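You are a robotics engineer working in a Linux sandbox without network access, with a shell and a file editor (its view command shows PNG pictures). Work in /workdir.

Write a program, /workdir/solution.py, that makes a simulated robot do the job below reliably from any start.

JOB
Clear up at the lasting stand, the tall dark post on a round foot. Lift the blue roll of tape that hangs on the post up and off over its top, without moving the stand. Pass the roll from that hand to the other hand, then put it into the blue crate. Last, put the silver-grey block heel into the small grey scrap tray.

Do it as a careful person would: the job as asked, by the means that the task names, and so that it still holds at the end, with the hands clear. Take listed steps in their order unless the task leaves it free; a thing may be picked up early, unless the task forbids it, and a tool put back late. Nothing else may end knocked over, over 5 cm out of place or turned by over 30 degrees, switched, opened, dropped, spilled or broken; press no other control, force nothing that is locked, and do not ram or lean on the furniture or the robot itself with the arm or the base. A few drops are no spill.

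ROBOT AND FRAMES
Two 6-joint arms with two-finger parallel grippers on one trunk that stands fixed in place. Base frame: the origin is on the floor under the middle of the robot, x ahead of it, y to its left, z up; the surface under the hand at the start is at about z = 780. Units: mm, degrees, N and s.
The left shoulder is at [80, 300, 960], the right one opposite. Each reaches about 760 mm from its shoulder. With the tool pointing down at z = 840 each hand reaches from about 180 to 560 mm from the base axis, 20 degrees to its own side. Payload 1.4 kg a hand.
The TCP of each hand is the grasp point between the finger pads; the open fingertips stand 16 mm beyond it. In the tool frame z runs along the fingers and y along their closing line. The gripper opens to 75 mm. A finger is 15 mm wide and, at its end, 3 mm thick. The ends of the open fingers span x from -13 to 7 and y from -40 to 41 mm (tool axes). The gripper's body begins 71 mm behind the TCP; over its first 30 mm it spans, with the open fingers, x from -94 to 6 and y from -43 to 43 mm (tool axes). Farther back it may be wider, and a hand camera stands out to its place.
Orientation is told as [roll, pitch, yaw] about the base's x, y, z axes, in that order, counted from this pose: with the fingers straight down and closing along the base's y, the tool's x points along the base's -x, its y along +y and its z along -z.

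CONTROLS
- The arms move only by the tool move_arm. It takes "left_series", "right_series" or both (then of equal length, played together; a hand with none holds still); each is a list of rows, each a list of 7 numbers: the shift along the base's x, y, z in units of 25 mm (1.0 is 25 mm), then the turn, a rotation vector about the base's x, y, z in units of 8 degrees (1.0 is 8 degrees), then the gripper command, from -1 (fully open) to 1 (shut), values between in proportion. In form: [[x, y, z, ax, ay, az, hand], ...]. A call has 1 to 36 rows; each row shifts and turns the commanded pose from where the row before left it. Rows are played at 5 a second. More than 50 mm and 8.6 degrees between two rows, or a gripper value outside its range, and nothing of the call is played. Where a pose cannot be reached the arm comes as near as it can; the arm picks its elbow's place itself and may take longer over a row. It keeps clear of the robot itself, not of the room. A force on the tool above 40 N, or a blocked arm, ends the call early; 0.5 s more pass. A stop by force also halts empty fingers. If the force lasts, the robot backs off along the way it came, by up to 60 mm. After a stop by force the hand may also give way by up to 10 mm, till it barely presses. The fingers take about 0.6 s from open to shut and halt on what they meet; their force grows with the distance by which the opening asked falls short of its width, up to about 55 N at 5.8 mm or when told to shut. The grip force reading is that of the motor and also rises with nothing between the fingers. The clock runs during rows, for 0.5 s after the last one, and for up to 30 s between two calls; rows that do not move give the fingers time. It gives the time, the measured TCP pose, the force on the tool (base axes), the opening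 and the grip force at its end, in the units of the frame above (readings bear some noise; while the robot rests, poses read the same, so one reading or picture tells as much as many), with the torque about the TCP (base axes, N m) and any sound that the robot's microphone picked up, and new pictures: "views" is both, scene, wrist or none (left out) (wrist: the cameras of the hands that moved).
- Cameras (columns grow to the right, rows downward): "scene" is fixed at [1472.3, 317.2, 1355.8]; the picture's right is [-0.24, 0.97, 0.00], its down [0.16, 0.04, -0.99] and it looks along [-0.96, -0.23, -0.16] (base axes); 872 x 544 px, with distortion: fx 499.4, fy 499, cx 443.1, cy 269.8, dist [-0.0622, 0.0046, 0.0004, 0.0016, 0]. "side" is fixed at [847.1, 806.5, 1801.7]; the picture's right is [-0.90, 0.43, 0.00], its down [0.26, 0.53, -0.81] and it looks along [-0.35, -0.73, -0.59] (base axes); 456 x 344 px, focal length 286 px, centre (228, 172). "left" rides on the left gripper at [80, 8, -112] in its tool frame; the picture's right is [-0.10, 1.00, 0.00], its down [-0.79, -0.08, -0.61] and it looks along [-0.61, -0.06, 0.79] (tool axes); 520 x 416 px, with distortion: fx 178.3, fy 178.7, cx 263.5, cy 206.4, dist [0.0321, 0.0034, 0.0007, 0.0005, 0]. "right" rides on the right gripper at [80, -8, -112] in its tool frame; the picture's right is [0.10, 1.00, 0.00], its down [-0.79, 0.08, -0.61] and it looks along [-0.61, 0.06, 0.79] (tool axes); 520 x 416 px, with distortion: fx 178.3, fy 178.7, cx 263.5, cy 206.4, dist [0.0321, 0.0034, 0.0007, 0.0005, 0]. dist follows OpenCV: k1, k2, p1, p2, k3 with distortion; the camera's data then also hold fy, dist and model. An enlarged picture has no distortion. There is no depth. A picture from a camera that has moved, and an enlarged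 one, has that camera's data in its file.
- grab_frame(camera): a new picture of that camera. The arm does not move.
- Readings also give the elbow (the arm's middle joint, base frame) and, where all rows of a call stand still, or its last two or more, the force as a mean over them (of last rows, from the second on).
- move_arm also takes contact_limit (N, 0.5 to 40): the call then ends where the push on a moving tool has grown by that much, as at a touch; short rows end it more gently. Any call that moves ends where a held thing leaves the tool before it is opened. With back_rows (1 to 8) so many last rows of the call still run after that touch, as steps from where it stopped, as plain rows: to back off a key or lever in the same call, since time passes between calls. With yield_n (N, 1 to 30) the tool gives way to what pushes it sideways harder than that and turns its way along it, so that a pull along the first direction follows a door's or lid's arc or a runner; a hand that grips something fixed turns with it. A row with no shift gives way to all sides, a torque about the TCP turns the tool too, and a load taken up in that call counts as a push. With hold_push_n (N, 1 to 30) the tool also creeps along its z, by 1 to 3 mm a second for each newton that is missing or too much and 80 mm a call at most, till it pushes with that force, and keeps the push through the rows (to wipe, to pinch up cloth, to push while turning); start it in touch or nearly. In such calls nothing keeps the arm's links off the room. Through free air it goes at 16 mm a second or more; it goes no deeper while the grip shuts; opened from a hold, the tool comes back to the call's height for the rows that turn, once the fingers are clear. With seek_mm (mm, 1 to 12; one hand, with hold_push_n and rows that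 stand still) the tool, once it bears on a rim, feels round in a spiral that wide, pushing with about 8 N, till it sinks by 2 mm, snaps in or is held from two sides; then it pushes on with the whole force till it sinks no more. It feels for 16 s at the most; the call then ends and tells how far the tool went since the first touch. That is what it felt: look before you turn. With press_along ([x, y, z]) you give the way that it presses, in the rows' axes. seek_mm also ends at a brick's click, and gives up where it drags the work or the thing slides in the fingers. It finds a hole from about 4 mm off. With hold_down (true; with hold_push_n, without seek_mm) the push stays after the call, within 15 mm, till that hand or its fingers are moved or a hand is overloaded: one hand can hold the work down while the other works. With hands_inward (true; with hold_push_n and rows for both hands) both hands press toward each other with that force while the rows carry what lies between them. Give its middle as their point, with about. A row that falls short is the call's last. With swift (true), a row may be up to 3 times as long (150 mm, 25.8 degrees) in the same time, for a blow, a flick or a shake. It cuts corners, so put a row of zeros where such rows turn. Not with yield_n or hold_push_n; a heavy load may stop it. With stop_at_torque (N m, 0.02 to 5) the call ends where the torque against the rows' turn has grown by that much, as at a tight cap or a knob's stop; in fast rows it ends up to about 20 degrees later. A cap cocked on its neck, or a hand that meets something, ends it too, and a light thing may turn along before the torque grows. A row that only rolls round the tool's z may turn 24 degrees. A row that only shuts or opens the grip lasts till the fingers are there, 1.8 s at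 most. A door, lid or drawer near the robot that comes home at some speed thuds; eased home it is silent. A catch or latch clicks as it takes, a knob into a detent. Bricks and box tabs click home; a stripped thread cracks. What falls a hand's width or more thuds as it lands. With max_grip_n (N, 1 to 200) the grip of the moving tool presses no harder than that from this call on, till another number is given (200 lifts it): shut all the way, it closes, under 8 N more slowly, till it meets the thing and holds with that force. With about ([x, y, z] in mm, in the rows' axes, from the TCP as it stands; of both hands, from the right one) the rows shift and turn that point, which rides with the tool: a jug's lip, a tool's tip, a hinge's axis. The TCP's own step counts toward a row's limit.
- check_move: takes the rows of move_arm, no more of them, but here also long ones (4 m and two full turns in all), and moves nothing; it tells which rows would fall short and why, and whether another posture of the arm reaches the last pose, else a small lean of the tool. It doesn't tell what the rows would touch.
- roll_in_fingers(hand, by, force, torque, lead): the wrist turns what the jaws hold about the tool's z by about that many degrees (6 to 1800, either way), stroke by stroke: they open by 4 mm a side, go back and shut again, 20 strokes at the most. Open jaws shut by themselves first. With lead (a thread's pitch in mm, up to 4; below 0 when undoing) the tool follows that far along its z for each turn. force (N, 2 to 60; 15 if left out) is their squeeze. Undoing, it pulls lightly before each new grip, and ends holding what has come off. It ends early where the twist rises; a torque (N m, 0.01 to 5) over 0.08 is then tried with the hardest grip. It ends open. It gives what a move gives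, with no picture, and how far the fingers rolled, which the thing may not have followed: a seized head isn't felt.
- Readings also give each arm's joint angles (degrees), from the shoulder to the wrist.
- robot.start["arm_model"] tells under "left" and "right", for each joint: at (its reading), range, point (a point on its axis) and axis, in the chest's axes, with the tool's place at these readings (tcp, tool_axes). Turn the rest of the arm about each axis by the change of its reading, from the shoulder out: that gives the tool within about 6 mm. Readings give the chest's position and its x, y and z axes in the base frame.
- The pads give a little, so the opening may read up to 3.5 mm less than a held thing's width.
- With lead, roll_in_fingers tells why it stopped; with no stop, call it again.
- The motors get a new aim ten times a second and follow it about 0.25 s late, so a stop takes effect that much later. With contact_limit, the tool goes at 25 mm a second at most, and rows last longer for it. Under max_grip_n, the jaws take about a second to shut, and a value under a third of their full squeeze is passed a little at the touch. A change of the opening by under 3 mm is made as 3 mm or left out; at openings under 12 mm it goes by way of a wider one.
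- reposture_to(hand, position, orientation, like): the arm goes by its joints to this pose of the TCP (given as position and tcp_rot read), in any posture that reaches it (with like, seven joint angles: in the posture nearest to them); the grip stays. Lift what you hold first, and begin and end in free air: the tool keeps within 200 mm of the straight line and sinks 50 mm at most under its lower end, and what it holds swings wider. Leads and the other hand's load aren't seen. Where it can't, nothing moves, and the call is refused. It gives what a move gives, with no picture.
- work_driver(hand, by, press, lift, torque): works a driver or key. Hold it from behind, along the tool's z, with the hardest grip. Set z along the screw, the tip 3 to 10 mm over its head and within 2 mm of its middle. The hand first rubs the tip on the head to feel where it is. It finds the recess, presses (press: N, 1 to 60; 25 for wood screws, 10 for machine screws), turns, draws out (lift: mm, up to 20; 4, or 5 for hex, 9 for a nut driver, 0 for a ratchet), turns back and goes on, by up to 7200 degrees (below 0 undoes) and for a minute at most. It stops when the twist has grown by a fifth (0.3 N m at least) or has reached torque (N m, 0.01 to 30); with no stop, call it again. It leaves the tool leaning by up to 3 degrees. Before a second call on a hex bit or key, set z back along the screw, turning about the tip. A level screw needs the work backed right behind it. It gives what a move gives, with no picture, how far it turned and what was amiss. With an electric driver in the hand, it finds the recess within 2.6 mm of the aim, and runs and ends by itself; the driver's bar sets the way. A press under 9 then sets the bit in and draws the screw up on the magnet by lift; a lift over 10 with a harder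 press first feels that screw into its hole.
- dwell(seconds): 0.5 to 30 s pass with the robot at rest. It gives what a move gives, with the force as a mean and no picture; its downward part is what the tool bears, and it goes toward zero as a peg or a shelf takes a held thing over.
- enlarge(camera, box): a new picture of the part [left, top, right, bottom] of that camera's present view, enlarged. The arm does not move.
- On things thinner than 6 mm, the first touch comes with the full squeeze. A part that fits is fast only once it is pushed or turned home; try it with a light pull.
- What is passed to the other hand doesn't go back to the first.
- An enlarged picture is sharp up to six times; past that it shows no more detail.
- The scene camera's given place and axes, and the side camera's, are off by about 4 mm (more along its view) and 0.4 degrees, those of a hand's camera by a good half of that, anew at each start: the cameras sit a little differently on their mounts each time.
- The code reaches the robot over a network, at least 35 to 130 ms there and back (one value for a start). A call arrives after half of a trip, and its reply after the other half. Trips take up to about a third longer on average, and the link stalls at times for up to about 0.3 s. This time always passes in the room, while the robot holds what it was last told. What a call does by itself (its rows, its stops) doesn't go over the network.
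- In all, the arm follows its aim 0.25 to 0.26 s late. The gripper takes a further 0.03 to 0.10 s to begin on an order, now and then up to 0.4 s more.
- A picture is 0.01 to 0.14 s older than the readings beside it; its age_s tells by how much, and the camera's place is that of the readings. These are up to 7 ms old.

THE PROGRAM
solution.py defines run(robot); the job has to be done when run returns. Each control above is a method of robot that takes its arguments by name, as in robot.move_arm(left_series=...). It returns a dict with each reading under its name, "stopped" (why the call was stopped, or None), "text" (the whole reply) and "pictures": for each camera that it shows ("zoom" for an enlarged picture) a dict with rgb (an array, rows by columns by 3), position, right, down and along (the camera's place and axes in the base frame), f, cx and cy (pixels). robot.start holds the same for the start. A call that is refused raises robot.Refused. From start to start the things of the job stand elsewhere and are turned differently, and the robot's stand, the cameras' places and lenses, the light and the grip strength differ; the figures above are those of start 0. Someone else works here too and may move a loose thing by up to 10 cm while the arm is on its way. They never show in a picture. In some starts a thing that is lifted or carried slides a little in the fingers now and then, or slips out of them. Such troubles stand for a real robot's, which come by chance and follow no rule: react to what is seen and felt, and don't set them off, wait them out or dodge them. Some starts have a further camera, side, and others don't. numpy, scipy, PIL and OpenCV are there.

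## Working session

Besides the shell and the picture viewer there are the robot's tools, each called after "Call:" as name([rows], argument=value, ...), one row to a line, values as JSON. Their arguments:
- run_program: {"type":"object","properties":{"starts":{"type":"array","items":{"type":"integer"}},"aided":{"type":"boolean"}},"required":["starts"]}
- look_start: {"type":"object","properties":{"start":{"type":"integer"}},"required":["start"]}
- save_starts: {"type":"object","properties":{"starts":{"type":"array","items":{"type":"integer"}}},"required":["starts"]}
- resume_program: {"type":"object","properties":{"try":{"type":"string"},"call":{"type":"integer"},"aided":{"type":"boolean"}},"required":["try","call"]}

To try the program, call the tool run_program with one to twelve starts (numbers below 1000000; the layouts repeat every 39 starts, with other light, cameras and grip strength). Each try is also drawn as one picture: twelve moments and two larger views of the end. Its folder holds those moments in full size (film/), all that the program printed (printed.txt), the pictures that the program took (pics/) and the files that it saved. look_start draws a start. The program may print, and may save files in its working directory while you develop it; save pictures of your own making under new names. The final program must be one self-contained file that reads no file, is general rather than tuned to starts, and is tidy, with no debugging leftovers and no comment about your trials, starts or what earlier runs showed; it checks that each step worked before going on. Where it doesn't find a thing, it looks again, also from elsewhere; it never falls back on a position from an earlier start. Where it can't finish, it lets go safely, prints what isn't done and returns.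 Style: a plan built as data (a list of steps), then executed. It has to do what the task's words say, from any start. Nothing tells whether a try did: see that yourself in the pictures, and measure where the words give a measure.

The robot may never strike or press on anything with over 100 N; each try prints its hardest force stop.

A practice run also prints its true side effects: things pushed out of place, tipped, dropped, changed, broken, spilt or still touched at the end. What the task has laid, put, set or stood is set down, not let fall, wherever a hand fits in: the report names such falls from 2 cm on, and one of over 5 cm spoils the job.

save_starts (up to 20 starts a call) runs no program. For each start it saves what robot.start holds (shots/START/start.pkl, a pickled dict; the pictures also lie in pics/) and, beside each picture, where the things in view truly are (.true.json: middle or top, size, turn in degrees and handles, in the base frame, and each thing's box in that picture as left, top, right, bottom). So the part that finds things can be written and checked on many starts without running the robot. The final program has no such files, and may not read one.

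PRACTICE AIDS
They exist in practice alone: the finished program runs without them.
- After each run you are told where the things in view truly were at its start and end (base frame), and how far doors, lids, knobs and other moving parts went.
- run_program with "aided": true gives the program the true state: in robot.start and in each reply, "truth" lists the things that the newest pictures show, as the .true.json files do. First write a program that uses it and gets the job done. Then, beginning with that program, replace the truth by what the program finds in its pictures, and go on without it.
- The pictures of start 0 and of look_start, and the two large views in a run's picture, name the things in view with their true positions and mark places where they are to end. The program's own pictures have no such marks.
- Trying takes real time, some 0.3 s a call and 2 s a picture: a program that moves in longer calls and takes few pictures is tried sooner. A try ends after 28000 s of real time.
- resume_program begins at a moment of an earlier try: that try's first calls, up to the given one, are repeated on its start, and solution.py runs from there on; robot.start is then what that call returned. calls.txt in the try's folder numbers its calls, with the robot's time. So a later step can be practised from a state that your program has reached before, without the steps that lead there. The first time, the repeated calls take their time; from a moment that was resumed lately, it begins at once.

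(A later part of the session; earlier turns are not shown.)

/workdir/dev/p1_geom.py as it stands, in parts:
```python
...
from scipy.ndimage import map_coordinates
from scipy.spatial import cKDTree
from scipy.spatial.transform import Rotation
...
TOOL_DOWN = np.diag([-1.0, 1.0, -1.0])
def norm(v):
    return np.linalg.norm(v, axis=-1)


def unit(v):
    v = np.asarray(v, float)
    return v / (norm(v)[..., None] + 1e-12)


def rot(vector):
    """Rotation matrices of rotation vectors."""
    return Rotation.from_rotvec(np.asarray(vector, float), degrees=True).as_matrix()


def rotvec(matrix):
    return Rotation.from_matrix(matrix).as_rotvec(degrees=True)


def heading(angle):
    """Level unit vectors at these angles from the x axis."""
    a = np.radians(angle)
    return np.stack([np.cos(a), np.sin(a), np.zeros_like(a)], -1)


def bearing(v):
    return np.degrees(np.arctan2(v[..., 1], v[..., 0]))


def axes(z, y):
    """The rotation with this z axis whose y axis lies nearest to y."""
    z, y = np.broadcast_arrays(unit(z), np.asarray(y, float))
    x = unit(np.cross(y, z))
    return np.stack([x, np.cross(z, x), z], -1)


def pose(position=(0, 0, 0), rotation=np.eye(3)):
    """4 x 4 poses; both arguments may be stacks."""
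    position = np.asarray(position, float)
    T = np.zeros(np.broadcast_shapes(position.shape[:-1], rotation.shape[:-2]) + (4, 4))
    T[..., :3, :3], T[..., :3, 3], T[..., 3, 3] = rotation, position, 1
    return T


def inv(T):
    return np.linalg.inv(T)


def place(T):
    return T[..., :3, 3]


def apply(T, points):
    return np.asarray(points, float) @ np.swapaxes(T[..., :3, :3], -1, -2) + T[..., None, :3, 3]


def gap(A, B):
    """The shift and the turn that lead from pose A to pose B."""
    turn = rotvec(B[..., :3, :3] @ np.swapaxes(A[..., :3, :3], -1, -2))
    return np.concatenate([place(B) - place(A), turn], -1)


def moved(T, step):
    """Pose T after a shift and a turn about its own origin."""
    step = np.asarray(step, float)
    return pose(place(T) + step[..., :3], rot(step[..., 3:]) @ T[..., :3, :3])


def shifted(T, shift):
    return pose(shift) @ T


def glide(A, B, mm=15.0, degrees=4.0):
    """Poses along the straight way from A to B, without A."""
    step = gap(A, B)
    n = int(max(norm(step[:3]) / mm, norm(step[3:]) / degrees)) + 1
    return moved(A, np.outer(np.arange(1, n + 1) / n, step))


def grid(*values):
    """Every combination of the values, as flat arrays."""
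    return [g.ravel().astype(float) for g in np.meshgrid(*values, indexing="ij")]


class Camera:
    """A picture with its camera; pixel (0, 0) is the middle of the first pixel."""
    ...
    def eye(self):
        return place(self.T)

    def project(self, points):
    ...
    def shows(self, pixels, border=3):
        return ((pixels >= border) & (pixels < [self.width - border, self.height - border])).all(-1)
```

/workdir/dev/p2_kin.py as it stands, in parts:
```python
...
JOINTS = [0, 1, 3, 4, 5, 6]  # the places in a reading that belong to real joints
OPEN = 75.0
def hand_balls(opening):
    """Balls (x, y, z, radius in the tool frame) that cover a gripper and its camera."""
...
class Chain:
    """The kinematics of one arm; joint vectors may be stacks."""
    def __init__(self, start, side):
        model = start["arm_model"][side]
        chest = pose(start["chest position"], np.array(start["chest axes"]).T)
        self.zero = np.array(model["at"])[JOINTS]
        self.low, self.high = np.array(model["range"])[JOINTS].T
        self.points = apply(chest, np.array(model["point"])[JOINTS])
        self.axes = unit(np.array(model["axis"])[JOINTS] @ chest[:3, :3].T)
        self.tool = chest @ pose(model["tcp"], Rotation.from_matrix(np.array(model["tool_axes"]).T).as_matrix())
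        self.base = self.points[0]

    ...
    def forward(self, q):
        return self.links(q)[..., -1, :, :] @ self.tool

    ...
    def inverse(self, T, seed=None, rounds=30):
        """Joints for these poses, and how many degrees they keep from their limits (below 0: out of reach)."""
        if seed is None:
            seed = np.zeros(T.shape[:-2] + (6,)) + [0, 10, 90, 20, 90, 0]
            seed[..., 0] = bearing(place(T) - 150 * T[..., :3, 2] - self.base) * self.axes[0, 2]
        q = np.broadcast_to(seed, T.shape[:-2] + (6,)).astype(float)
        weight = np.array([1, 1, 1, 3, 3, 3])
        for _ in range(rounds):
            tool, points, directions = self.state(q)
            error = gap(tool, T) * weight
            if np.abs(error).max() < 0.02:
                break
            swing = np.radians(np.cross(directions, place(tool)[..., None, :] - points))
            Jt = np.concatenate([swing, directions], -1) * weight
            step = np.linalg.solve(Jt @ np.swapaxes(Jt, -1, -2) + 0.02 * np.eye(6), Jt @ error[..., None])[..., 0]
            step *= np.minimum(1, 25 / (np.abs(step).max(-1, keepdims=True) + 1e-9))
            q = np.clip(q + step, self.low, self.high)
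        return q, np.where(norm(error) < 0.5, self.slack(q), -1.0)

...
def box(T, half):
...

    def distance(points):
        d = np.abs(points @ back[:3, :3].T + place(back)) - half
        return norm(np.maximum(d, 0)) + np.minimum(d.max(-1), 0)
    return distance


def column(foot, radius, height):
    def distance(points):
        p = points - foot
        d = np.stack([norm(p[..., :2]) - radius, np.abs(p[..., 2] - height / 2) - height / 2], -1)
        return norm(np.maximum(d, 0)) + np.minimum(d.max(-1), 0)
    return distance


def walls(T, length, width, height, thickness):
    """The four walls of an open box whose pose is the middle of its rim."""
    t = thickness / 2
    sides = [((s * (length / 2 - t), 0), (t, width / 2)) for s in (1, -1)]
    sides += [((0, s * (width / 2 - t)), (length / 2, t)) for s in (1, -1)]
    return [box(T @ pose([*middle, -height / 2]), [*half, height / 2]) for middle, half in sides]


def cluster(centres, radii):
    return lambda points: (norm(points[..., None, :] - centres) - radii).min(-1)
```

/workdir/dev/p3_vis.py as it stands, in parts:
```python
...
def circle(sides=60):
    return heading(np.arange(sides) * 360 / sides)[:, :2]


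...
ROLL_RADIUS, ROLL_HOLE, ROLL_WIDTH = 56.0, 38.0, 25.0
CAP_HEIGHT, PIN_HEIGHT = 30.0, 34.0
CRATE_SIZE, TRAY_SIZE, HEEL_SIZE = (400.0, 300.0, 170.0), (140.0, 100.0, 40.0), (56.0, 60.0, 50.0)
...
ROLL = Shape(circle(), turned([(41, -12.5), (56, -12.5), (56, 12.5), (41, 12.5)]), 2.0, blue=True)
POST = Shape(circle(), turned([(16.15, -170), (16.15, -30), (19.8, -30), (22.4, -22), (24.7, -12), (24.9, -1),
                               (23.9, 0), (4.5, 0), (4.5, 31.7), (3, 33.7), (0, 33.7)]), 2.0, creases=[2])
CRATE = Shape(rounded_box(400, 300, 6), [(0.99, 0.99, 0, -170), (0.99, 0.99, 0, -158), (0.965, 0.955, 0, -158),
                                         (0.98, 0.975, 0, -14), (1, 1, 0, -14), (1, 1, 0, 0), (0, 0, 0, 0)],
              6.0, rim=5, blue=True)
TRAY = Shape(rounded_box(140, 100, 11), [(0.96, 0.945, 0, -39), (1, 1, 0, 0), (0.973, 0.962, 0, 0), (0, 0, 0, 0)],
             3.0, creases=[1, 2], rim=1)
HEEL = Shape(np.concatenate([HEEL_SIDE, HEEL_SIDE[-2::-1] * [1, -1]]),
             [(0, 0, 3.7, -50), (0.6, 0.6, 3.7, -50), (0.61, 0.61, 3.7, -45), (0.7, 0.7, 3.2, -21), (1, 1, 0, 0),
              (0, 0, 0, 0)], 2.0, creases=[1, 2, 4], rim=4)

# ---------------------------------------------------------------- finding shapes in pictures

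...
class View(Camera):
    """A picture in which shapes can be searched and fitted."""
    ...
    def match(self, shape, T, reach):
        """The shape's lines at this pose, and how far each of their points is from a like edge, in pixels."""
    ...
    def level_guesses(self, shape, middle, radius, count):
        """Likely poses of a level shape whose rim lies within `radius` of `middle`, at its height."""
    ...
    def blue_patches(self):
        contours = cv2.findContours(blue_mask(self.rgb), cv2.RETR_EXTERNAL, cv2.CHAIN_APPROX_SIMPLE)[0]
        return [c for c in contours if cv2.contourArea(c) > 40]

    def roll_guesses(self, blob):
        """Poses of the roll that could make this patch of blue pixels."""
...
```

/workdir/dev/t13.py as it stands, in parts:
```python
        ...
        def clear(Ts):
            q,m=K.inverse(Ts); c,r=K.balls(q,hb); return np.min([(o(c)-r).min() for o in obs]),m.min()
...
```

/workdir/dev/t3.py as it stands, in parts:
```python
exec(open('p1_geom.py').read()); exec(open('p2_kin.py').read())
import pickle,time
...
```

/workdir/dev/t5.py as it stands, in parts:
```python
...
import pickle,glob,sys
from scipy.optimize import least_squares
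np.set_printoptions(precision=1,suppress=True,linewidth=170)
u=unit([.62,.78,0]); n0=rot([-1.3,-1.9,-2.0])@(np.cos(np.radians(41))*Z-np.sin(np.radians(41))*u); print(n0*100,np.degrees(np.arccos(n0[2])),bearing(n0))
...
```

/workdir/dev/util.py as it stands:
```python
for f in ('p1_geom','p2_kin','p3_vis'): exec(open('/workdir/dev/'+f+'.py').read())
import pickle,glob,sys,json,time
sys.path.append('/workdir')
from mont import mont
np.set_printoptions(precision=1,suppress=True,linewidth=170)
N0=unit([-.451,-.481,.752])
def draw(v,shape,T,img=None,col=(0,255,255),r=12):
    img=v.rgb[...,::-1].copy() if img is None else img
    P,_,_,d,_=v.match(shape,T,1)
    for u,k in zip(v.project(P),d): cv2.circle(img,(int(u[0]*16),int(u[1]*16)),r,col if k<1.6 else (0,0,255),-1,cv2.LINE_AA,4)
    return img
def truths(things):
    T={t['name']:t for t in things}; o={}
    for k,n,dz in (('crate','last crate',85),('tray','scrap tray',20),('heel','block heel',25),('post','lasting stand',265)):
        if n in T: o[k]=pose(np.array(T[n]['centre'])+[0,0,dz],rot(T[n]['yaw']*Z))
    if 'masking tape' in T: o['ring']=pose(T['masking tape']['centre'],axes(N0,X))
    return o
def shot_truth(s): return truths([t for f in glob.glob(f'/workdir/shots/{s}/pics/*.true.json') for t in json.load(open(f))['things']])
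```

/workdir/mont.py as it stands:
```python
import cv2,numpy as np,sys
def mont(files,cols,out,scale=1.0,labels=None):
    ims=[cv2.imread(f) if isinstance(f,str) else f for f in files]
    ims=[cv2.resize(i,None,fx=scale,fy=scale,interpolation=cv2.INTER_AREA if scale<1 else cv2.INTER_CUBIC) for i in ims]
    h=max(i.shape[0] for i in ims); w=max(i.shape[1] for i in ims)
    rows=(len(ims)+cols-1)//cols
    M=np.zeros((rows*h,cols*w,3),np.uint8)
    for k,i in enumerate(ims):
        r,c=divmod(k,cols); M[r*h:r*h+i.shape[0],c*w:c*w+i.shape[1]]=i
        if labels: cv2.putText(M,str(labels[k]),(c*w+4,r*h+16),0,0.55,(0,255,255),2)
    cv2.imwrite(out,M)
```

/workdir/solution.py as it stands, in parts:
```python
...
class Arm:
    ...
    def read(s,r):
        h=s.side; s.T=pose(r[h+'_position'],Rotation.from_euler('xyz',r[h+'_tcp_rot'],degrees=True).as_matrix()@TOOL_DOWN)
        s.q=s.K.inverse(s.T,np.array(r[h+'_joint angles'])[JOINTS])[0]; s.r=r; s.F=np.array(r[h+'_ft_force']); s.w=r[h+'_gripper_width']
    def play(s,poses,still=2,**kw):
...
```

```bash
cd /workdir/dev; python3 - <<'E'
s=open('p1_geom.py').read()
s=s.replace("from scipy.spatial import cKDTree","from scipy.optimize import least_squares\nfrom scipy.spatial import cKDTree")
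s=s.replace('''def pose(position''','''def tilt_to(z):
    """The smallest rotation that takes the upright to this direction."""
    return rot(unit(np.cross(Z, z)) * np.degrees(np.arccos(np.clip(z[2], -1, 1))))


def pose(position''')
s=s.replace('''def glide(A''','''def backed(T, distance):
    """Tool poses drawn back along the fingers."""
    return T @ pose([0, 0, -distance])


def glide(A''')
open('p1_geom.py','w').write(s)
s=open('p2_kin.py').read()
s=s.replace("self.slack(q), -1.0)","self.slack(q), -np.inf)").replace("(below 0: out of reach)","(-inf: out of reach)")
s=s.replace('''def column(foot, radius, height):
    def distance(points):
        p = points - foot
        d = np.stack([norm(p[..., :2]) - radius, np.abs(p[..., 2] - height / 2) - height / 2], -1)
        return norm(np.maximum(d, 0)) + np.minimum(d.max(-1), 0)
    return distance
''','''def tube(T, radius, bottom, top, hole=-np.inf):
    back = inv(T)

    def distance(points):
        p = points @ back[:3, :3].T + place(back)
        r, z = norm(p[..., :2]), p[..., 2]
        d = np.stack([np.maximum(r - radius, hole - r), np.maximum(z - top, bottom - z)], -1)
        return norm(np.maximum(d, 0)) + np.minimum(d.max(-1), 0)
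    return distance
''')
s=s.replace('''    return lambda points: (norm(points[..., None, :] - centres) - radii).min(-1)
''','''    def distance(points):
        squares = (points ** 2).sum(-1)[..., None] + (centres ** 2).sum(-1)[..., None, :]
        squares = squares - 2 * points @ np.swapaxes(centres, -1, -2)
        return (np.sqrt(np.abs(squares)) - radii).min(-1)
    return distance
''')
open('p2_kin.py','w').write(s)
E
cat > p4_things.py <<'E'
# ---------------------------------------------------------------- the job's things

Grips = namedtuple("Grips", "poses opening widths")  # tool poses in the thing's frame


class Thing:
    """A thing of the job and its pose as last seen. A fit counts from the score `good` on."""

    name, shape, good, size = "", None, 0.5, 0.0
    spread, reach = (15, 15, 10, 3, 3, 15), 6

    def __init__(self):
        self.T = None

    def starts(self, view, T):
        return [T]

    def refine(self, view, T):
        """The best fit near this pose."""
        return max((view.fit(self.shape, start, self.spread, self.reach) for start in self.starts(view, T)),
                   key=lambda fit: fit.score)

    def candidates(self, view, bench):
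        """Fits anywhere over the bench, the best first."""
        fits = [view.fit(self.shape, T, self.spread, self.reach) for T in self.guesses(view, bench)]
        kept = []
        for fit in sorted(fits, key=lambda fit: -fit.score):
            if all(norm(place(fit.T) - place(other.T)) > 30 for other in kept):
                kept.append(fit)
        return kept


class Post(Thing):
    """The stand; its x axis points to the wing screw."""

    name, shape, good, size = "stand", POST, 0.42, 95.0
    spread, reach = (12, 12, 15, 4, 4, 0.1), 8
    HEIGHT, FOOT_RADIUS, FOOT_HEIGHT = 500.0, 165.0, 11.0

    def starts(self, view, T):
        return [shifted(T, dz * Z) for dz in (0, -12, 12)]

    def solids(self):
        T = self.T
        return [tube(T, 17, -self.HEIGHT, 0), tube(T, 25, -CAP_HEIGHT, 0), tube(T, 5, 0, PIN_HEIGHT),
                box(T @ pose([33, 0, -45]), [18, 8, 15]),
                tube(T, self.FOOT_RADIUS, -self.HEIGHT, self.FOOT_HEIGHT - self.HEIGHT)]


class Roll(Thing):
    name, shape, good, size = "roll", ROLL, 0.45, 90.0
    spread, reach = (30, 30, 30, 25, 25, 25), 12
    WALL = (ROLL_RADIUS + ROLL_HOLE) / 2
    balls = np.column_stack([WALL * heading(np.arange(0, 360, 30)), np.full(12, 16.0)])

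    def guesses(self, view, bench):
        guesses = [view.roll_guesses(patch) for patch in view.blue_patches()]
        return [T for Ts in guesses if norm(place(Ts[0]) - bench - 300 * Z) < 750 and place(Ts[0])[2] > bench[2] - 80
                for T in Ts]

    def solids(self):
        return [tube(self.T, ROLL_RADIUS, -ROLL_WIDTH / 2, ROLL_WIDTH / 2, ROLL_HOLE)]

    @staticmethod
    def by_faces():
        """From outside, a finger on either face."""
        angle, side = grid(np.arange(0, 360, 10), [1, -1])
        out = heading(angle)
        return Grips(pose((ROLL_RADIUS - 2) * out, axes(-out, side[:, None] * Z)), 60.0, (20.0, 29.0))

    @classmethod
    def by_wall(cls, pitches=(25,), faces=(1, -1)):
        """From one face, a finger in the hole and one outside."""
        angle, side, face, pitch = grid(np.arange(0, 360, 10), [1, -1], faces, pitches)
        out, up = heading(angle), face[:, None] * Z
        turn = axes(-up, side[:, None] * out) @ rot(-pitch[:, None] * Y)
        return Grips(pose(cls.WALL * out + (ROLL_WIDTH / 2 - 3) * up, turn), 45.0, (13.0, 28.0))


class Heel(Thing):
    name, shape, good, size = "heel", HEEL, 0.6, 70.0
    balls = np.array([(x, y, -12, 15) for x in (-12, 15) for y in (-15, 15)] + [(3, 0, -30, 22)], float)

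    def guesses(self, view, bench):
        return view.level_guesses(HEEL, bench + (HEEL_SIZE[2] + 7) * Z, 450, 6)

    def solids(self):
        return [tube(self.T, 33, -HEEL_SIZE[2], 0)]

    @staticmethod
    def from_above(pitches):
        angle, pitch = grid([90, 270], pitches)
        turn = axes(-Z, heading(angle)) @ rot(-pitch[:, None] * Y)
        return Grips(pose([4, 0, -8], turn), OPEN, (50.0, 63.0))


class Container(Thing):
    def solids(self):
        return walls(self.T, *self.outside, self.wall)

    def floor(self):
        """The pose of the middle of its floor."""
        return self.T @ pose([0, 0, self.bottom - self.outside[2]])

    def holds(self, thing):
        x, y, z = apply(inv(self.T), [place(thing.T)])[0]
        return abs(x) < self.outside[0] / 2 and abs(y) < self.outside[1] / 2 and z < 75 - self.outside[2]


class Crate(Container):
    name, shape, good, size = "crate", CRATE, 0.42, None
    spread, reach = (30, 30, 20, 4, 4, 8), 20
    outside, wall, bottom = CRATE_SIZE, 12.0, 6.0

    def guesses(self, view, bench):
        return view.level_guesses(CRATE, bench + CRATE_SIZE[2] * Z, 600, 8)


class Tray(Container):
    name, shape, good, size = "tray", TRAY, 0.55, 110.0
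    outside, wall, bottom = TRAY_SIZE, 3.0, 4.0

    def starts(self, view, T):
        return [T] + [guess for dz in (-8, 0, 8) for guess in view.level_guesses(TRAY, place(T) + dz * Z, 40, 1)]

    def guesses(self, view, bench):
        return [T for dz in (-8, 8) for T in view.level_guesses(TRAY, bench + (TRAY_SIZE[2] + dz) * Z, 450, 4)]


E
cat > p5_arm.py <<'E'
# ---------------------------------------------------------------- moving an arm

ROW_UNITS = np.array([25.0, 25.0, 25.0, 8.0, 8.0, 8.0])
MAX_ROWS = 36
FOLDED = np.array([0.0, -25.0, 120.0, 50.0, 90.0, 0.0])  # high and close to the shoulder


class Trouble(Exception):
    """Something didn't go as meant; the step has to be begun anew."""


class Arm:
    """One arm. Its joints read a little wrong; it learns by how much from what its camera sees."""

    def __init__(self, robot, side):
        self.robot, self.side = robot, side
        self.chain = Chain(robot.start, side)
        self.offset, self.sightings = np.zeros(6), []
        self.read(robot.start)
        self.aim, self.opening = self.reading, OPEN
        self.load = self.hold = self.widths = None  # the thing in the fingers, its pose there, its widths
        self.mount = inv(self.reading) @ Camera(robot.start["pictures"][side]).T

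    def read(self, reply):
        def value(name):
            return np.array(reply[f"{self.side}_{name}"], float)
        turn = Rotation.from_euler("xyz", value("tcp_rot"), degrees=True).as_matrix()
        self.reading = pose(value("position"), turn @ TOOL_DOWN)
        self.joints = self.chain.inverse(self.reading, value("joint angles")[JOINTS])[0]
        self.width, self.force = float(value("gripper_width")), value("ft_force")

    @property
    def q(self):
        return self.joints + self.offset

    @property
    def T(self):
        return self.chain.forward(self.q)

    def learn(self, key, known, fit):
        """Take in that the camera saw a thing which truly stands at about `known`, and return its pose."""
        doubt = np.linalg.inv(fit.info + np.diag([1e-3] * 6)) + np.diag([2.0 ** 2] * 3 + [0.6 ** 2] * 3)
        in_tool = inv(self.T) @ fit.T
        self.sightings.append((key, known, self.joints, in_tool, np.linalg.inv(np.linalg.cholesky(doubt))))
        keys = sorted({sighting[0] for sighting in self.sightings})

        def misfit(x):
            errors = [x[:6] / 1.2, x[6:] / 7]
            for name, truth, joints, seen, weight in self.sightings:
                T = self.chain.forward(joints + x[:6]) @ seen
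                shift = place(T) - place(truth) - x[6:].reshape(-1, 3)[keys.index(name)]
                errors.append(weight @ np.concatenate([shift, np.degrees(np.cross(truth[:3, 2], T[:3, 2]))]))
            return np.concatenate(errors)
        self.offset = least_squares(misfit, np.zeros(6 + 3 * len(keys)), loss="soft_l1", f_scale=2).x[:6]
        return self.T @ in_tool

    def cover(self, opening=None, load=None, hold=None):
        """Balls in the tool frame that cover the hand and its load, as it is or as given."""
        if opening is None:
            opening, load, hold = self.width, self.load, self.hold
        carried = [np.column_stack([apply(hold, load.balls[:, :3]), load.balls[:, 3]])] if load else []
        return np.concatenate([hand_balls(opening), *carried])

    def room(self, q, cover, obstacles):
        """The gap between each ball of the arm and each obstacle."""
        centres, radii = self.chain.balls(q, cover)
        return np.stack([distance(centres) - radii for distance in obstacles], -1).reshape(*q.shape[:-1], -1)

    def rate(self, poses, cover, obstacles, enough=40.0):
        """Marks for rows of poses: the least gap in mm, less where joints near their limits. Also the joints."""
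        marks, joints = np.full(len(poses), enough), np.zeros(poses.shape[:2] + (6,))
        alive = np.arange(len(poses))
        for k in range(poses.shape[1]):
            q, slack = self.chain.inverse(poses[alive, k], joints[alive, k - 1] if k else None)
            marks[alive[slack < 3]] = -np.inf
            alive, q, slack = alive[slack >= 3], q[slack >= 3], slack[slack >= 3]
            if not len(alive):
                break
            joints[alive, k] = q
            marks[alive] = np.min([marks[alive], 3 * slack, self.room(q, cover, obstacles).min(-1)], 0)
        return marks, joints

    def send(self, poses, rest=1, **options):
        """Command poses in the frame of the readings, then rest for some rows."""
        poses = [self.aim, *poses]
        steps = [gap(A, B) / ROW_UNITS for A, B in zip(poses, poses[1:])] + [np.zeros(6)] * rest
        rows = [[*map(float, step), 1 - 2 * self.opening / OPEN] for step in steps]
        for first in range(0, len(rows), MAX_ROWS):
            reply = self.robot.move_arm(**{f"{self.side}_series": rows[first:first + MAX_ROWS]}, **options)
            self.read(reply)
            self.feel_load()
            why = reply["stopped"] or next((key for key in reply if "out of reach" in key), None)
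            if why:
                self.aim = self.reading
                raise Trouble(f"the {self.side} arm stopped: {why}")
        self.aim = poses[-1]

    def feel_load(self):
        if self.load:
            self.load.T = self.T @ self.hold
            if not self.widths[0] <= self.width <= self.widths[1]:
                lost, self.load, self.aim = self.load, None, self.reading
                raise Trouble(f"the {lost.name} has left the {self.side} hand")

    def set_opening(self, opening):
        self.opening = opening
        self.send([], rest=5)

    def slide(self, target, within=np.inf, pace=10.0, **options):
        """Go straight to a pose, and make up for the joints' friction till it is `within` so many mm."""
        for _ in range(4):
            lag = gap(self.reading, self.aim)
            if norm(lag[:3]) > 30:
                self.aim = self.reading
                self.send([])
                raise Trouble(f"the {self.side} arm is held back")
            q, slack = self.chain.inverse(glide(self.T, target, pace, pace / 3), self.q)
            if np.isinf(slack).any():
                raise Trouble(f"the {self.side} arm can't reach")
            self.send(moved(self.chain.forward(q - self.offset), lag), **options)
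            if norm(gap(self.T, target) * [1, 1, 1, 1.5, 1.5, 1.5]) <= within:
                return

    def travel(self, goal, obstacles, rng, margin=40.0):
        """Go to these joints along a curve that keeps clear of the obstacles."""
        start, cover = self.q, self.cover()
        least = np.minimum(self.room(np.array([start, goal]), cover, obstacles).min(0) - 4, margin / 2)

        def curve(handles, count):
            t = np.linspace(0, 1, count)[:, None]
            first, second = handles[..., None, 0, :], handles[..., None, 1, :]
            return (1 - t) ** 3 * start + 3 * t * (1 - t) * ((1 - t) * first + t * second) + t ** 3 * goal

        def cost(handles):
            q = curve(handles, 28)
            room = self.room(q, cover, obstacles)
            tight = np.maximum(margin - room, 0).max(-1) ** 2 / 10 + 300 * np.maximum(least + 1 - room, 0).max(-1)
            return tight.mean(-1) + norm(np.diff(q, axis=-2) * [2, 2, 2, 1, 1, 0.3]).sum(-1) / 5

        straight = start + np.outer([1 / 3, 2 / 3], goal - start)
        for scatter in (20, 40, 60):
            elite, spread = straight[None], np.full((2, 6), scatter)
            for _ in range(8):
                trials = np.concatenate([elite, rng.normal(elite.mean(0), spread, (40, 2, 6))])
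                trials = np.clip(trials, self.chain.low + 4, self.chain.high - 4)
                elite = trials[np.argsort(cost(trials))[:6]]
                spread = 0.4 * spread + 0.7 * elite.std(0)
            q = curve(elite[0], 200)
            if (self.room(q, cover, obstacles) >= least).all():
                poses = self.chain.forward(q - self.offset)
                run = np.cumsum(norm(gap(poses[:-1], poses[1:]) / [22, 22, 22, 5, 5, 5]))
                rows = np.searchsorted(run, np.linspace(0, run[-1], int(run[-1]) + 2)[1:] - 1e-9)
                return self.send(poses[rows + 1], rest=2)
        raise Trouble(f"the {self.side} arm finds no free way")


E
cat > p6_job.py <<'E'
# ---------------------------------------------------------------- the job

BENCH_HEIGHT = 780.0
GAZE = unit([-0.12, 0, 1])  # the middle of what a hand's camera sees past the fingers, in the tool frame
TRUNK = [box(pose([0, 0, 860]), [100, 400, 45]), tube(pose(), 45, 900, 1600)]


class Job:
    def __init__(self, robot):
        self.robot, self.rng = robot, np.random.default_rng(0)
        self.arms = {side: Arm(robot, side) for side in ("left", "right")}
        self.post, self.roll, self.crate, self.heel, self.tray = Post(), Roll(), Crate(), Heel(), Tray()
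        self.things = [self.post, self.roll, self.crate, self.heel, self.tray]
        self.cameras = {name: Camera(picture) for name, picture in robot.start["pictures"].items()}
        self.fixed = [name for name in ("scene", "side") if name in self.cameras]
        self.bench = np.array([550.0, 0.0, BENCH_HEIGHT])
        self.giver = self.taker = None

    def obstacles(self, arm, *ignored):
        """What this arm has to keep clear of."""
        other = next(a for a in self.arms.values() if a is not arm)
        found = [box(pose([1000, 0, self.bench[2] - 500]), [850, 2000, 500]), *TRUNK]
        if other not in ignored:
            found.append(cluster(*other.chain.balls(other.q, hand_balls(other.width))))
        for thing in self.things:
            if thing.T is not None and thing is not arm.load and thing not in ignored:
                found += thing.solids()
        return found

    # ------------------------------------------------------------ seeing

    def view(self, name, middle=None, size=None):
        """A new picture; enlarged to `size` mm round a point if that is given and in view."""
        camera, arm, box_ = self.cameras[name], self.arms.get(name), None
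        if arm:
            camera.T = arm.T @ arm.mount
        if size:
            pixel, whole = camera.project(middle), np.array([camera.width, camera.height])
            half = camera.f * size / max((middle - camera.eye) @ camera.T[:3, 2], 1) * whole / camera.height
            if camera.shows(pixel) and half[1] < camera.height / 2:
                corner = np.clip(pixel - half, 0, whole - 2 * half)
                box_ = [int(v) for v in (*corner, *(corner + 2 * half))]
        if box_:
            view = View(self.robot.enlarge(camera=name, box=box_)["pictures"]["zoom"])
        else:
            view = View(self.robot.grab_frame(camera=name)["pictures"][name])
        if arm:
            view.T = arm.T @ inv(arm.reading) @ view.T
        return view

    def sight(self, thing, name, T=None):
        """The fit of a thing where it is thought to be, or None."""
        T = thing.T if T is None else T
        fit = thing.refine(self.view(name, place(T), thing.size), T)
        return fit if fit.score >= thing.good else None

    def search(self, thing, name):
        """Fits of a thing anywhere in a camera's view, each checked from close up."""
        for rough in thing.candidates(self.view(name), self.bench)[:3]:
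            if rough.score > thing.good / 2:
                fit = self.sight(thing, name, rough.T) if thing.size else rough
                if fit and fit.score >= thing.good:
                    yield fit

    def spot(self, thing, name):
        """Look for a thing with one camera, first where it was; tell whether it is found."""
        fit = (thing.T is not None and self.sight(thing, name)) or next(self.search(thing, name), None)
        if fit:
            thing.T = fit.T
        return bool(fit)

    def look_at(self, arm, target, distances, elevations, margin=45.0, unlike=()):
        """Bring a hand's camera to where it sees this point freely, if possible from a new direction."""
        n, uniform = 1200, self.rng.uniform
        azimuth, elevation = bearing(target - arm.chain.base) + uniform(-80, 80, n), uniform(*elevations, n)
        across = heading(azimuth + 90)
        turn = rot(elevation[:, None] * across) @ axes(heading(azimuth), across) @ rot(uniform(-110, 110, (n, 1)) * Z)
        rays = turn @ GAZE
        eyes = target - rays * uniform(*distances, (n, 1))
        poses = pose(eyes - turn @ place(arm.mount), turn)
        obstacles = self.obstacles(arm)
        marks, joints = arm.rate(poses[:, None], arm.cover(), obstacles, margin)
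        line = eyes[:, None] + np.linspace(0, 0.6, 12)[:, None] * (target - eyes)[:, None]
        marks = np.minimum(marks, np.min([distance(line).min(-1) for distance in obstacles], 0))
        worth = marks - norm(joints[:, 0] - arm.q) / 15
        for ray in unlike:
            worth += np.minimum(norm(rays - ray), 0.8) * 30
        best = np.argmax(np.where(marks > margin / 2, worth, -np.inf))
        if marks[best] <= margin / 2:
            raise Trouble(f"the {arm.side} hand can't get a view")
        arm.travel(joints[best, 0], obstacles, self.rng, margin)
        return rays[best]

    def find(self, thing, arm):
        """Find a thing with a hand's camera from above, if need be from several places."""
        rays = []
        for attempt in range(5):
            if attempt or thing.T is None:
                any(self.spot(thing, name) for name in self.fixed)
            known = thing.T is not None and attempt < 3
            target = place(thing.T) if known else self.bench + self.rng.uniform(-100, 100, 3) * [1, 1, 0]
            distances = (230, 330) if known and thing.size else (330, 480)
            rays.append(self.look_at(arm, target, distances, (40, 90), unlike=rays))
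            if self.spot(thing, arm.side):
                return
        raise Trouble(f"the {thing.name} isn't found")

    # ------------------------------------------------------------ handling

    def choose(self, arm, rows, cover, obstacles, bonus=0.0, least=5.0, enough=40.0):
        """The index of the best of some rows of poses, and the joints for its first pose."""
        marks, joints = arm.rate(rows, cover, obstacles, enough)
        best = np.argmax(np.where(marks >= least, marks + bonus - norm(joints[:, 0] - arm.q) / 40, -np.inf))
        if marks[best] < least:
            raise Trouble(f"the {arm.side} hand has no room")
        return best, joints[best, 0]

    def grasp(self, arm, thing, grips, index, joints):
        """Go to one of a thing's grips, looking on the way, and shut the fingers."""
        grip = grips.poses[index]
        arm.set_opening(grips.opening)
        arm.travel(joints, self.obstacles(arm), self.rng)
        for distance, allowed in ((40, 35), (0, 12)):
            before = thing.T
            if not self.spot(thing, arm.side):
                raise Trouble(f"the {thing.name} isn't seen before the hand")
            if norm(place(thing.T @ grip) - place(before @ grip)) > allowed:
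                raise Trouble(f"the {thing.name} isn't where it was")
            arm.slide(backed(thing.T @ grip, distance + 25), within=3)
            arm.slide(backed(thing.T @ grip, distance), within=2.5)
        arm.set_opening(0)
        if not grips.widths[0] <= arm.width <= grips.widths[1]:
            self.let_go(arm, grips.opening)
            raise Trouble(f"the fingers didn't close on the {thing.name}")
        arm.load, arm.hold, arm.widths = thing, inv(arm.T) @ thing.T, grips.widths

    def let_go(self, arm, opening):
        arm.load = None
        arm.set_opening(opening)
        arm.slide(backed(arm.T, 70))

    def check_hold(self, arm):
        """See how the load sits in the fingers."""
        thing = arm.load
        fit = thing.shape and self.view(arm.side, place(thing.T), thing.size).fit(
            thing.shape, thing.T, (8, 8, 8, 10, 10, 10), 8)
        if fit.score > 0.3:
            thing.T, arm.hold = fit.T, inv(arm.T) @ fit.T

    # ------------------------------------------------------------ the steps

    def raise_hands(self):
        for arm in self.arms.values():
            outward = heading(bearing(place(arm.T) - arm.chain.base) + 90)
            high = [*place(arm.T)[:2], BENCH_HEIGHT + 260]
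            arm.slide(pose(high, rot(-28 * outward) @ arm.T[:3, :3]), pace=15)
            arm.slide(arm.chain.forward(FOLDED), pace=20)

    def survey(self):
        for name in self.fixed:
            if self.crate.T is None:
                self.spot(self.crate, name)
            if self.post.T is None:
                for roll in self.search(self.roll, name):
                    up = roll.T[:3, 2] * np.sign(roll.T[2, 2])
                    post = self.sight(self.post, name, pose(place(roll.T) + 45 * Z, rot(bearing(-up) * Z)))
                    if post:
                        self.roll.T = pose(place(roll.T), tilt_to(up))
                        self.post.T = pose([*place(roll.T)[:2], place(post.T)[2]], rot(bearing(-up) * Z))
                        break
        if self.crate.T is None or self.post.T is None:
            raise Trouble("the crate or the roll on its post isn't found")
        self.crate.T = pose(place(self.crate.T), rot(bearing(self.crate.T[:3, 0]) * Z))
        self.bench[:2] = (place(self.post.T) + place(self.crate.T))[:2] / 2
        sides = ("right", "left") if place(self.post.T)[1] < place(self.crate.T)[1] else ("left", "right")
        self.giver, self.taker = (self.arms[side] for side in sides)

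    def calibrate(self):
        crate, post = self.crate.T, self.post.T
        for arm, looks in ((self.taker, [(self.crate, crate)] * 2),
                           (self.giver, [(self.crate, crate)] + [(self.post, post)] * 2)):
            rays = []
            for thing, known in looks:
                where = ((380, 600), (25, 80)) if thing is self.crate else ((280, 380), (-5, 30))
                rays.append(self.look_at(arm, place(known), *where, margin=70, unlike=rays[-1:]))
                view = self.view(arm.side, place(known), thing.size and 130)
                start = known
                if thing is self.post:
                    roll = self.roll.candidates(view, self.bench)[0]
                    start = shifted(known, place(roll.T) - place(self.roll.T))
                fit = thing.refine(view, start)
                if fit.score >= thing.good:
                    if thing is self.post:
                        self.roll.T = inv(fit.T) @ roll.T
                    thing.T = arm.learn(thing.name, known, fit)
                    if thing is self.post:
                        self.roll.T = thing.T @ self.roll.T
            if arm is self.taker:
                arm.travel(FOLDED, self.obstacles(arm), self.rng)

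    def lift_off(self):
        arm, roll, post = self.giver, self.roll, self.post
        roll.T = pose(place(roll.T), tilt_to(roll.T[:3, 2] * np.sign(roll.T[2, 2])))
        post.T = pose(place(post.T), rot(bearing(-roll.T[:3, 2]) * Z))
        grips = roll.by_faces()
        hanging, level = roll.T @ grips.poses, pose(place(post.T) - 8 * Z) @ grips.poses
        rows = np.stack([backed(hanging, 100), hanging, level, shifted(level, 80 * Z)], 1)
        self.grasp(arm, roll, grips, *self.choose(arm, rows, arm.cover(grips.opening), self.obstacles(arm, roll),
                                                  least=0))
        self.check_hold(arm)
        tilt = rotvec(tilt_to(roll.T[:3, 2]))
        first = place(roll.T)
        for share in (0.15, 0.35, 0.65, 1.0):
            rise = np.sin(np.radians(norm(tilt))) - np.sin(np.radians(norm(tilt) * (1 - share)))
            rise /= np.sin(np.radians(norm(tilt)))
            goal = place(post.T) - 8 * Z
            middle = first + (goal - first) * [share, share, rise]
            turn = tilt_to(rot(tilt * (1 - share)) @ Z) @ tilt_to(roll.T[:3, 2]).T @ roll.T[:3, :3]
            arm.slide(pose(middle, turn) @ inv(arm.hold), pace=5)
            self.check_hold(arm)
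            fit = self.sight(post, arm.side)
        for height in (10, 30, 75):
            arm.slide(pose(place(post.T) + height * Z, roll.T[:3, :3]) @ inv(arm.hold), pace=6)

    def hand_over(self):
        giver, taker, roll = self.giver, self.taker, self.roll
        self.check_hold(giver)
        n, uniform = 1500, self.rng.uniform
        grips = roll.by_wall()
        middles = self.bench + np.column_stack([uniform(-180, 30, n), uniform(-180, 180, n), uniform(130, 330, n)])
        upright = tilt_to(roll.T[:3, 2] * np.sign(roll.T[2, 2])).T @ roll.T[:3, :3]
        rolls = pose(middles, rot(uniform(-180, 180, (n, 1)) * Z) @ upright)
        marks, held = giver.rate((rolls @ inv(giver.hold))[:, None], giver.cover(), self.obstacles(giver, taker))
        which = np.argsort(-marks)[:150].repeat(20)
        picks = self.rng.integers(len(grips.poses), size=len(which))
        tools = rolls[which] @ grips.poses[picks]
        taking, joints = taker.rate(np.stack([backed(tools, 80), tools], 1), taker.cover(grips.opening),
                                    self.obstacles(taker, giver, roll))
        between = taker.room(joints[:, 1], taker.cover(grips.opening),
                             [cluster(*giver.chain.balls(held[which, 0], hand_balls(50)))]).min(-1)
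        worth = np.min([marks[which], taking, between + 10], 0) - norm(middles[which] - self.bench) / 50
        best = np.argmax(worth)
        giver.travel(held[which[best], 0], self.obstacles(giver), self.rng)
        self.check_hold(giver)
        tools = roll.T @ grips.poses
        self.grasp(taker, roll, grips, *self.choose(taker, np.stack([backed(tools, 80), tools], 1),
                                                    taker.cover(grips.opening), self.obstacles(taker, roll)))
        self.let_go(giver, 60)
        giver.travel(FOLDED, self.obstacles(giver), self.rng)
        taker.send([])
        self.check_hold(taker)

    def set_down(self, arm, container, height, extent, opening):
        thing = arm.load
        self.check_hold(arm)
        upright = tilt_to(thing.T[:3, 2] * np.sign(thing.T[2, 2])).T @ thing.T[:3, :3]
        x, y, yaw = grid(*(np.linspace(-e, e, 5) if e else [0] for e in extent), np.arange(0, 360, 10))
        spots = apply(container.floor(), np.column_stack([x, y, np.full(len(x), height)]))
        tools = pose(spots, rot(yaw[:, None] * Z) @ upright) @ inv(arm.hold)
        obstacles = self.obstacles(arm)[1:]
        rows = np.stack([shifted(tools, 70 * Z), tools, backed(tools, 70)], 1)
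        marks = arm.rate(rows[:, :2], arm.cover(), obstacles, 60)[0]
        index, joints = self.choose(arm, rows, arm.cover(opening), obstacles, bonus=marks - np.hypot(x, y) / 10, enough=60)
        arm.travel(joints, self.obstacles(arm), self.rng)
        self.check_hold(arm)
        self.sight(container, arm.side)
        arm.slide(shifted(tools[index], 15 * Z), within=3)
        for dz in (10, 5, 0, -5, -10):
            arm.send([shifted(arm.aim, -5 * Z)], rest=2)
        self.let_go(arm, opening)

    def stow_roll(self):
        arm = self.taker
        self.set_down(arm, self.crate, ROLL_WIDTH / 2, (100, 50), 45)
        self.sight(self.roll, arm.side)
        arm.travel(FOLDED, self.obstacles(arm), self.rng)

    def stow_heel(self):
        arm, heel = self.giver, self.heel
        self.find(self.tray, arm)
        self.find(heel, arm)
        grips = heel.from_above([20, 30])
        tools = heel.T @ grips.poses
        self.grasp(arm, heel, grips, *self.choose(arm, np.stack([backed(tools, 80), tools, shifted(tools, 70 * Z)], 1),
                                                  arm.cover(grips.opening), self.obstacles(arm, heel)))
        arm.slide(shifted(arm.T, 70 * Z))
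        self.set_down(arm, self.tray, HEEL_SIZE[2], (0, 0), 72)
        self.sight(heel, arm.side)
        arm.travel(FOLDED, self.obstacles(arm), self.rng)


def run(robot):
    job = Job(robot)
    for step in (job.raise_hands, job.survey, job.calibrate, job.lift_off, job.hand_over, job.stow_roll, job.stow_heel):
        step()
E
cat > hooks.py <<'E'


# ================= dev hooks
import pickle, traceback, time, sys
np.set_printoptions(precision=1,suppress=True,linewidth=200)
_F=open('log.txt','w'); _L=[]; _N=[0]; _J=[]
def log(*a): print(*a,file=_F,flush=True)
def _caller(k=2):
    f=sys._getframe(k); n=[]
    while f and len(n)<3:
        if f.f_code.co_name not in('w','<genexpr>','<lambda>','<listcomp>'): n.append(f.f_code.co_name)
        f=f.f_back
    return '<'.join(n)
class _R:
    def __init__(s,r): s._r=r; s.start=r.start; s.Refused=r.Refused; s.n=0; s.last=r.start; s.truth={t['name']:t for t in r.start.get('truth',[])}
    def __getattr__(s,k):
        def f(**kw):
            r=getattr(s._r,k)(**kw); s.n+=1
            if 'time_s' in r: s.last=r
            for t in r.get('truth',[]): s.truth[t['name']]=t
            if r.get('stopped'): log('   STOPPED',r['stopped'])
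            for key in r:
                if 'sound' in key or 'heard' in key or 'hand ' in key: log('   ',key,r[key])
            return r
        return f
_send=Arm.send
def w(s,poses,rest=1,**o):
    try: return _send(s,poses,rest,**o)
    finally:
        qa=s.chain.inverse(s.aim,s.joints)[0]; _J.append((s.side,qa,s.joints,s.force,_caller()))
        log('#%d t%.0f'%(s.robot.n,s.robot.last['time_s']),s.side[0],_caller(),len(poses),place(s.T),'lag',gap(s.reading,s.aim),'F',s.force,'w',s.width)
Arm.send=w
_learn=Arm.learn
def w(s,*a):
    r=_learn(s,*a); log('  offset',s.side,s.offset); return r
Arm.learn=w
_view=Job.view
def w(s,name,*a):
    v=_view(s,name,*a); v.name=name; v.n=s.robot.n; v.fits=[]; v.who=_caller(); v.truth=dict(s.robot.truth); _flush(); _L.append(v); return v
Job.view=w
_fit=View.fit
def w(v,shape,T,*a):
    f=_fit(v,shape,T,*a)
    if hasattr(v,'fits'): v.fits.append((shape,T,f))
    return f
View.fit=w
_names={id(v):k for k,v in list(globals().items()) if isinstance(v,Shape)}
_P=[]
def _flush():
    while _L:
        v=_L.pop(); img=v.rgb[...,::-1].copy(); tag=''; rec={}
        for sh in {id(f[0]):f[0] for f in v.fits}.values():
            _,T,f=max([f for f in v.fits if f[0] is sh],key=lambda f:f[2].score); nm=_names[id(sh)]; tag+='_'+nm; rec[nm]=(v.fits[0][1],f.T,f.score)
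            P,_,_,d,_=v.match(sh,f.T,1)
            for u,k in zip(v.project(P),d): cv2.circle(img,(int(u[0]*16),int(u[1]*16)),14,(0,255,255) if k<1.6 else (0,0,255),-1,cv2.LINE_AA,4)
            log('  see#%d'%v.n,v.name,v.who,nm,'%.2f'%f.score,place(f.T),'n',f.T[:3,2].round(2).tolist(),'d',gap([g for g in v.fits if g[0] is sh][0][1],f.T))
            cv2.putText(img,'%d %s %s %.2f'%(v.n,v.name,nm,f.score),(4,16*len(rec)),0,.5,(0,255,0),1)
        cv2.imwrite('o%03d%s.jpg'%(v.n,tag),img)
        _P.append(dict(n=v.n,name=v.name,who=v.who,rgb=v.rgb,T=v.T,K=v.K,dist=v.dist,f=v.f,fits=rec,truth=v.truth))
_send2=Arm.send
def w(s,*a,**k): _flush(); return _send2(s,*a,**k)
Arm.send=w
_init=Trouble.__init__
def w(s,m): _flush(); log('TROUBLE',m); _init(s,m)
Trouble.__init__=w
_run=run
def run(robot):
    t=time.process_time()
    try: _run(_R(robot))
    except Exception: print(traceback.format_exc()[-700:]); log(traceback.format_exc())
    _flush(); log('cpu',time.process_time()-t); pickle.dump((_P,_J),open('log.pkl','wb'))
E
cat > build.sh <<'E'
#!/bin/bash
cd /workdir/dev; cat p1_geom.py p2_kin.py p3_vis.py p4_things.py p5_arm.py p6_job.py > ../solution.py
[ "$1" = final ] || cat hooks.py >> ../solution.py
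python3 -m py_compile ../solution.py && wc -l ../solution.py
E
chmod +x build.sh; ./build.sh
```

```text
1168 ../solution.py
```

```bash
cd /workdir/dev; cat > mock.py <<'E'
import sys,traceback
from util import *
for f in ('p4_things','p5_arm','p6_job'): exec(open('/workdir/dev/'+f+'.py').read())
class Mock:
    class Refused(Exception): pass
    def __init__(s,n,verbose=False):
        s.start=pickle.load(open(f'/workdir/shots/{n}/start.pkl','rb')); G=shot_truth(n); s.v=verbose
        s.G={id(ROLL):pose(place(G['ring']),tilt_to(N0)),id(POST):pose(place(G['post']),rot(47*Z)),id(CRATE):G['crate'],id(TRAY):G['tray'],id(HEEL):G['heel']}
        s.K={h:Chain(s.start,h) for h in('left','right')}; s.q={h:k.zero.copy() for h,k in s.K.items()}; s.T={h:k.tool for h,k in s.K.items()}
        s.w=dict(left=75,right=75); s.held={}; s.rows=0; s.calls=0; s.pics=0; s.track=[]
    def move_arm(s,**kw):
        s.calls+=1; r={'stopped':None}
        for h in s.K:
            for row in kw.get(h+'_series',[]):
                s.rows+=1; d=np.array(row[:6])*ROW_UNITS; assert norm(d[:3])<50 and norm(d[3:])<8.6,d
                s.T[h]=moved(s.T[h],d); w=(1-row[6])/2*75
                if d.any():
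                    s.q[h],m=s.K[h].inverse(s.T[h],s.q[h])
                    if np.isinf(m): r['out of reach']=1; s.T[h]=s.K[h].forward(s.q[h]); break
                if w<1 and h not in s.held:
                    k=min((id(ROLL),id(HEEL)),key=lambda k:norm(place(s.G[k])-place(s.T[h]))); H=inv(s.T[h])@s.G[k]
                    s.held[h]=(k,H,58 if k==id(HEEL) else 24 if abs(H[1,2])>.7 else 20)
                if w>1: s.held.pop(h,None)
                s.w[h]=s.held[h][2] if h in s.held else w
                if h in s.held: s.G[s.held[h][0]]=s.T[h]@s.held[h][1]; s.track.append((h,place(s.G[s.held[h][0]])))
        for h in s.K:
            r[h+'_position']=place(s.T[h]); r[h+'_tcp_rot']=Rotation.from_matrix(s.T[h][:3,:3]@TOOL_DOWN).as_euler('xyz',degrees=True)
            r[h+'_joint angles']=np.insert(s.q[h],2,0); r[h+'_gripper_width']=s.w[h]; r[h+'_ft_force']=[0,0,0]
        return r
class FV:
    def __init__(s,m): s.m=m
    def fit(s,shape,T,*a):
        G=s.m.G[id(ROLL) if id(shape) not in s.m.G else id(shape)]
        if shape not in (HEEL,TRAY,CRATE,POST): n=G[:3,2]*np.sign(G[:3,2]@T[:3,2]); G=pose(place(G),T[:3,:3]@tilt_to(T[:3,:3].T@n))
        return Fit(G,.8 if norm(place(G)-place(T))<30 else .1,np.eye(6))
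    def level_guesses(s,shape,*a): return [s.m.G[id(shape)]]
    def blue_patches(s): return [0]
    def roll_guesses(s,b): return [s.m.G[id(ROLL)]]
def fv(s,*a,**k): s.robot.pics+=1; return FV(s.robot)
Job.view=fv
_rate=Arm.rate; NOTES=[]
def rate(s,*a,**k):
    m,j=_rate(s,*a,**k); f=sys._getframe(1)
    if f.f_code.co_name in('choose','<listcomp>'): f=f.f_back
    NOTES.append('%s:%.0f'%(f.f_code.co_name[:6],m.max())); return m,j
Arm.rate=rate
_ti=Trouble.__init__
def ti(s,m): NOTES.append('!'+m); _ti(s,m)
Trouble.__init__=ti
if __name__=='__main__':
    for n in map(int,sys.argv[1:]):
        m=Mock(n); t=time.time(); NOTES.clear()
        try: run(m)
        except Trouble as e: NOTES.append(str([f.name for f in traceback.extract_tb(e.__traceback__)][2:]))
        print(n,'%.0fs rows %d calls %d pics %d'%(time.time()-t,m.rows,m.calls,m.pics),' '.join(NOTES),flush=True)
E
export OMP_NUM_THREADS=1 OPENBLAS_NUM_THREADS=1; python3 mock.py 0 1 6
```

```text
Traceback (most recent call last):
  File "/workdir/dev/mock.py", line 53, in <module>
    try: run(m)
         ~~~^^^
  File "<string>", line 295, in run
  File "<string>", line 185, in calibrate
  File "<string>", line 82, in look_at
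  File "/workdir/dev/mock.py", line 43, in rate
    m,j=_rate(s,*a,**k); f=sys._getframe(1)
        ~~~~~^^^^^^^^^^
  File "<string>", line 75, in rate
OverflowError: cannot convert float infinity to integer
```

```bash
cd /workdir/dev; sed -i 's/np.full(len(poses), enough)/np.full(len(poses), float(enough))/' p5_arm.py; export OMP_NUM_THREADS=1 OPENBLAS_NUM_THREADS=1; python3 mock.py 0 1 6
```

```text
Traceback (most recent call last):
  File "/workdir/dev/mock.py", line 53, in <module>
    try: run(m)
         ~~~^^^
  File "<string>", line 295, in run
  File "<string>", line 185, in calibrate
  File "<string>", line 91, in look_at
  File "<string>", line 146, in travel
  File "<string>", line 136, in cost
  File "<string>", line 66, in room
  File "<string>", line 75, in balls
  File "<string>", line 45, in state
  File "<string>", line 35, in links
  File "<string>", line 31, in rot
  File "scipy/spatial/transform/_rotation.pyx", line 1280, in scipy.spatial.transform._rotation.Rotation.from_rotvec
ValueError: Expected `rot_vec` to have shape (3,) or (N, 3), got (41, 28, 3)
```

```bash
cd /workdir/dev; python3 - <<'E'
s=open('p1_geom.py').read()
s=s.replace('''    return Rotation.from_rotvec(np.asarray(vector, float), degrees=True).as_matrix()''','''    vector = np.asarray(vector, float)
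    return Rotation.from_rotvec(vector.reshape(-1, 3), degrees=True).as_matrix().reshape(*vector.shape, 3)''')
open('p1_geom.py','w').write(s)
E
export OMP_NUM_THREADS=1 OPENBLAS_NUM_THREADS=1; python3 mock.py 0 1 6 14
```

```text
0 11s rows 602 calls 66 pics 41 look_a:70 look_a:70 look_a:70 look_a:70 look_a:70 lift_o:14 hand_o:40 hand_o:40 hand_o:40 set_do:38 set_do:15 look_a:45 look_a:45 stow_h:6 set_do:13 set_do:19
1 11s rows 608 calls 67 pics 41 look_a:70 look_a:70 look_a:70 look_a:70 look_a:70 lift_o:14 hand_o:40 hand_o:40 hand_o:37 set_do:48 set_do:46 look_a:45 look_a:45 stow_h:6 set_do:15 set_do:19
6 11s rows 587 calls 67 pics 41 look_a:70 look_a:70 look_a:70 look_a:70 look_a:70 lift_o:14 hand_o:40 hand_o:26 hand_o:29 set_do:50 set_do:30 look_a:45 look_a:45 stow_h:6 set_do:16 set_do:19
14 10s rows 540 calls 56 pics 38 look_a:70 look_a:70 look_a:70 look_a:70 look_a:70 lift_o:14 hand_o:40 hand_o:40 hand_o:36 set_do:37 set_do:17 look_a:45 look_a:45 stow_h:6 set_do:-inf set_do:-inf !the right hand has no room ['stow_heel', 'set_down', 'choose']
```

```bash
cd /workdir/dev; ./build.sh
```

```text
1169 ../solution.py
```

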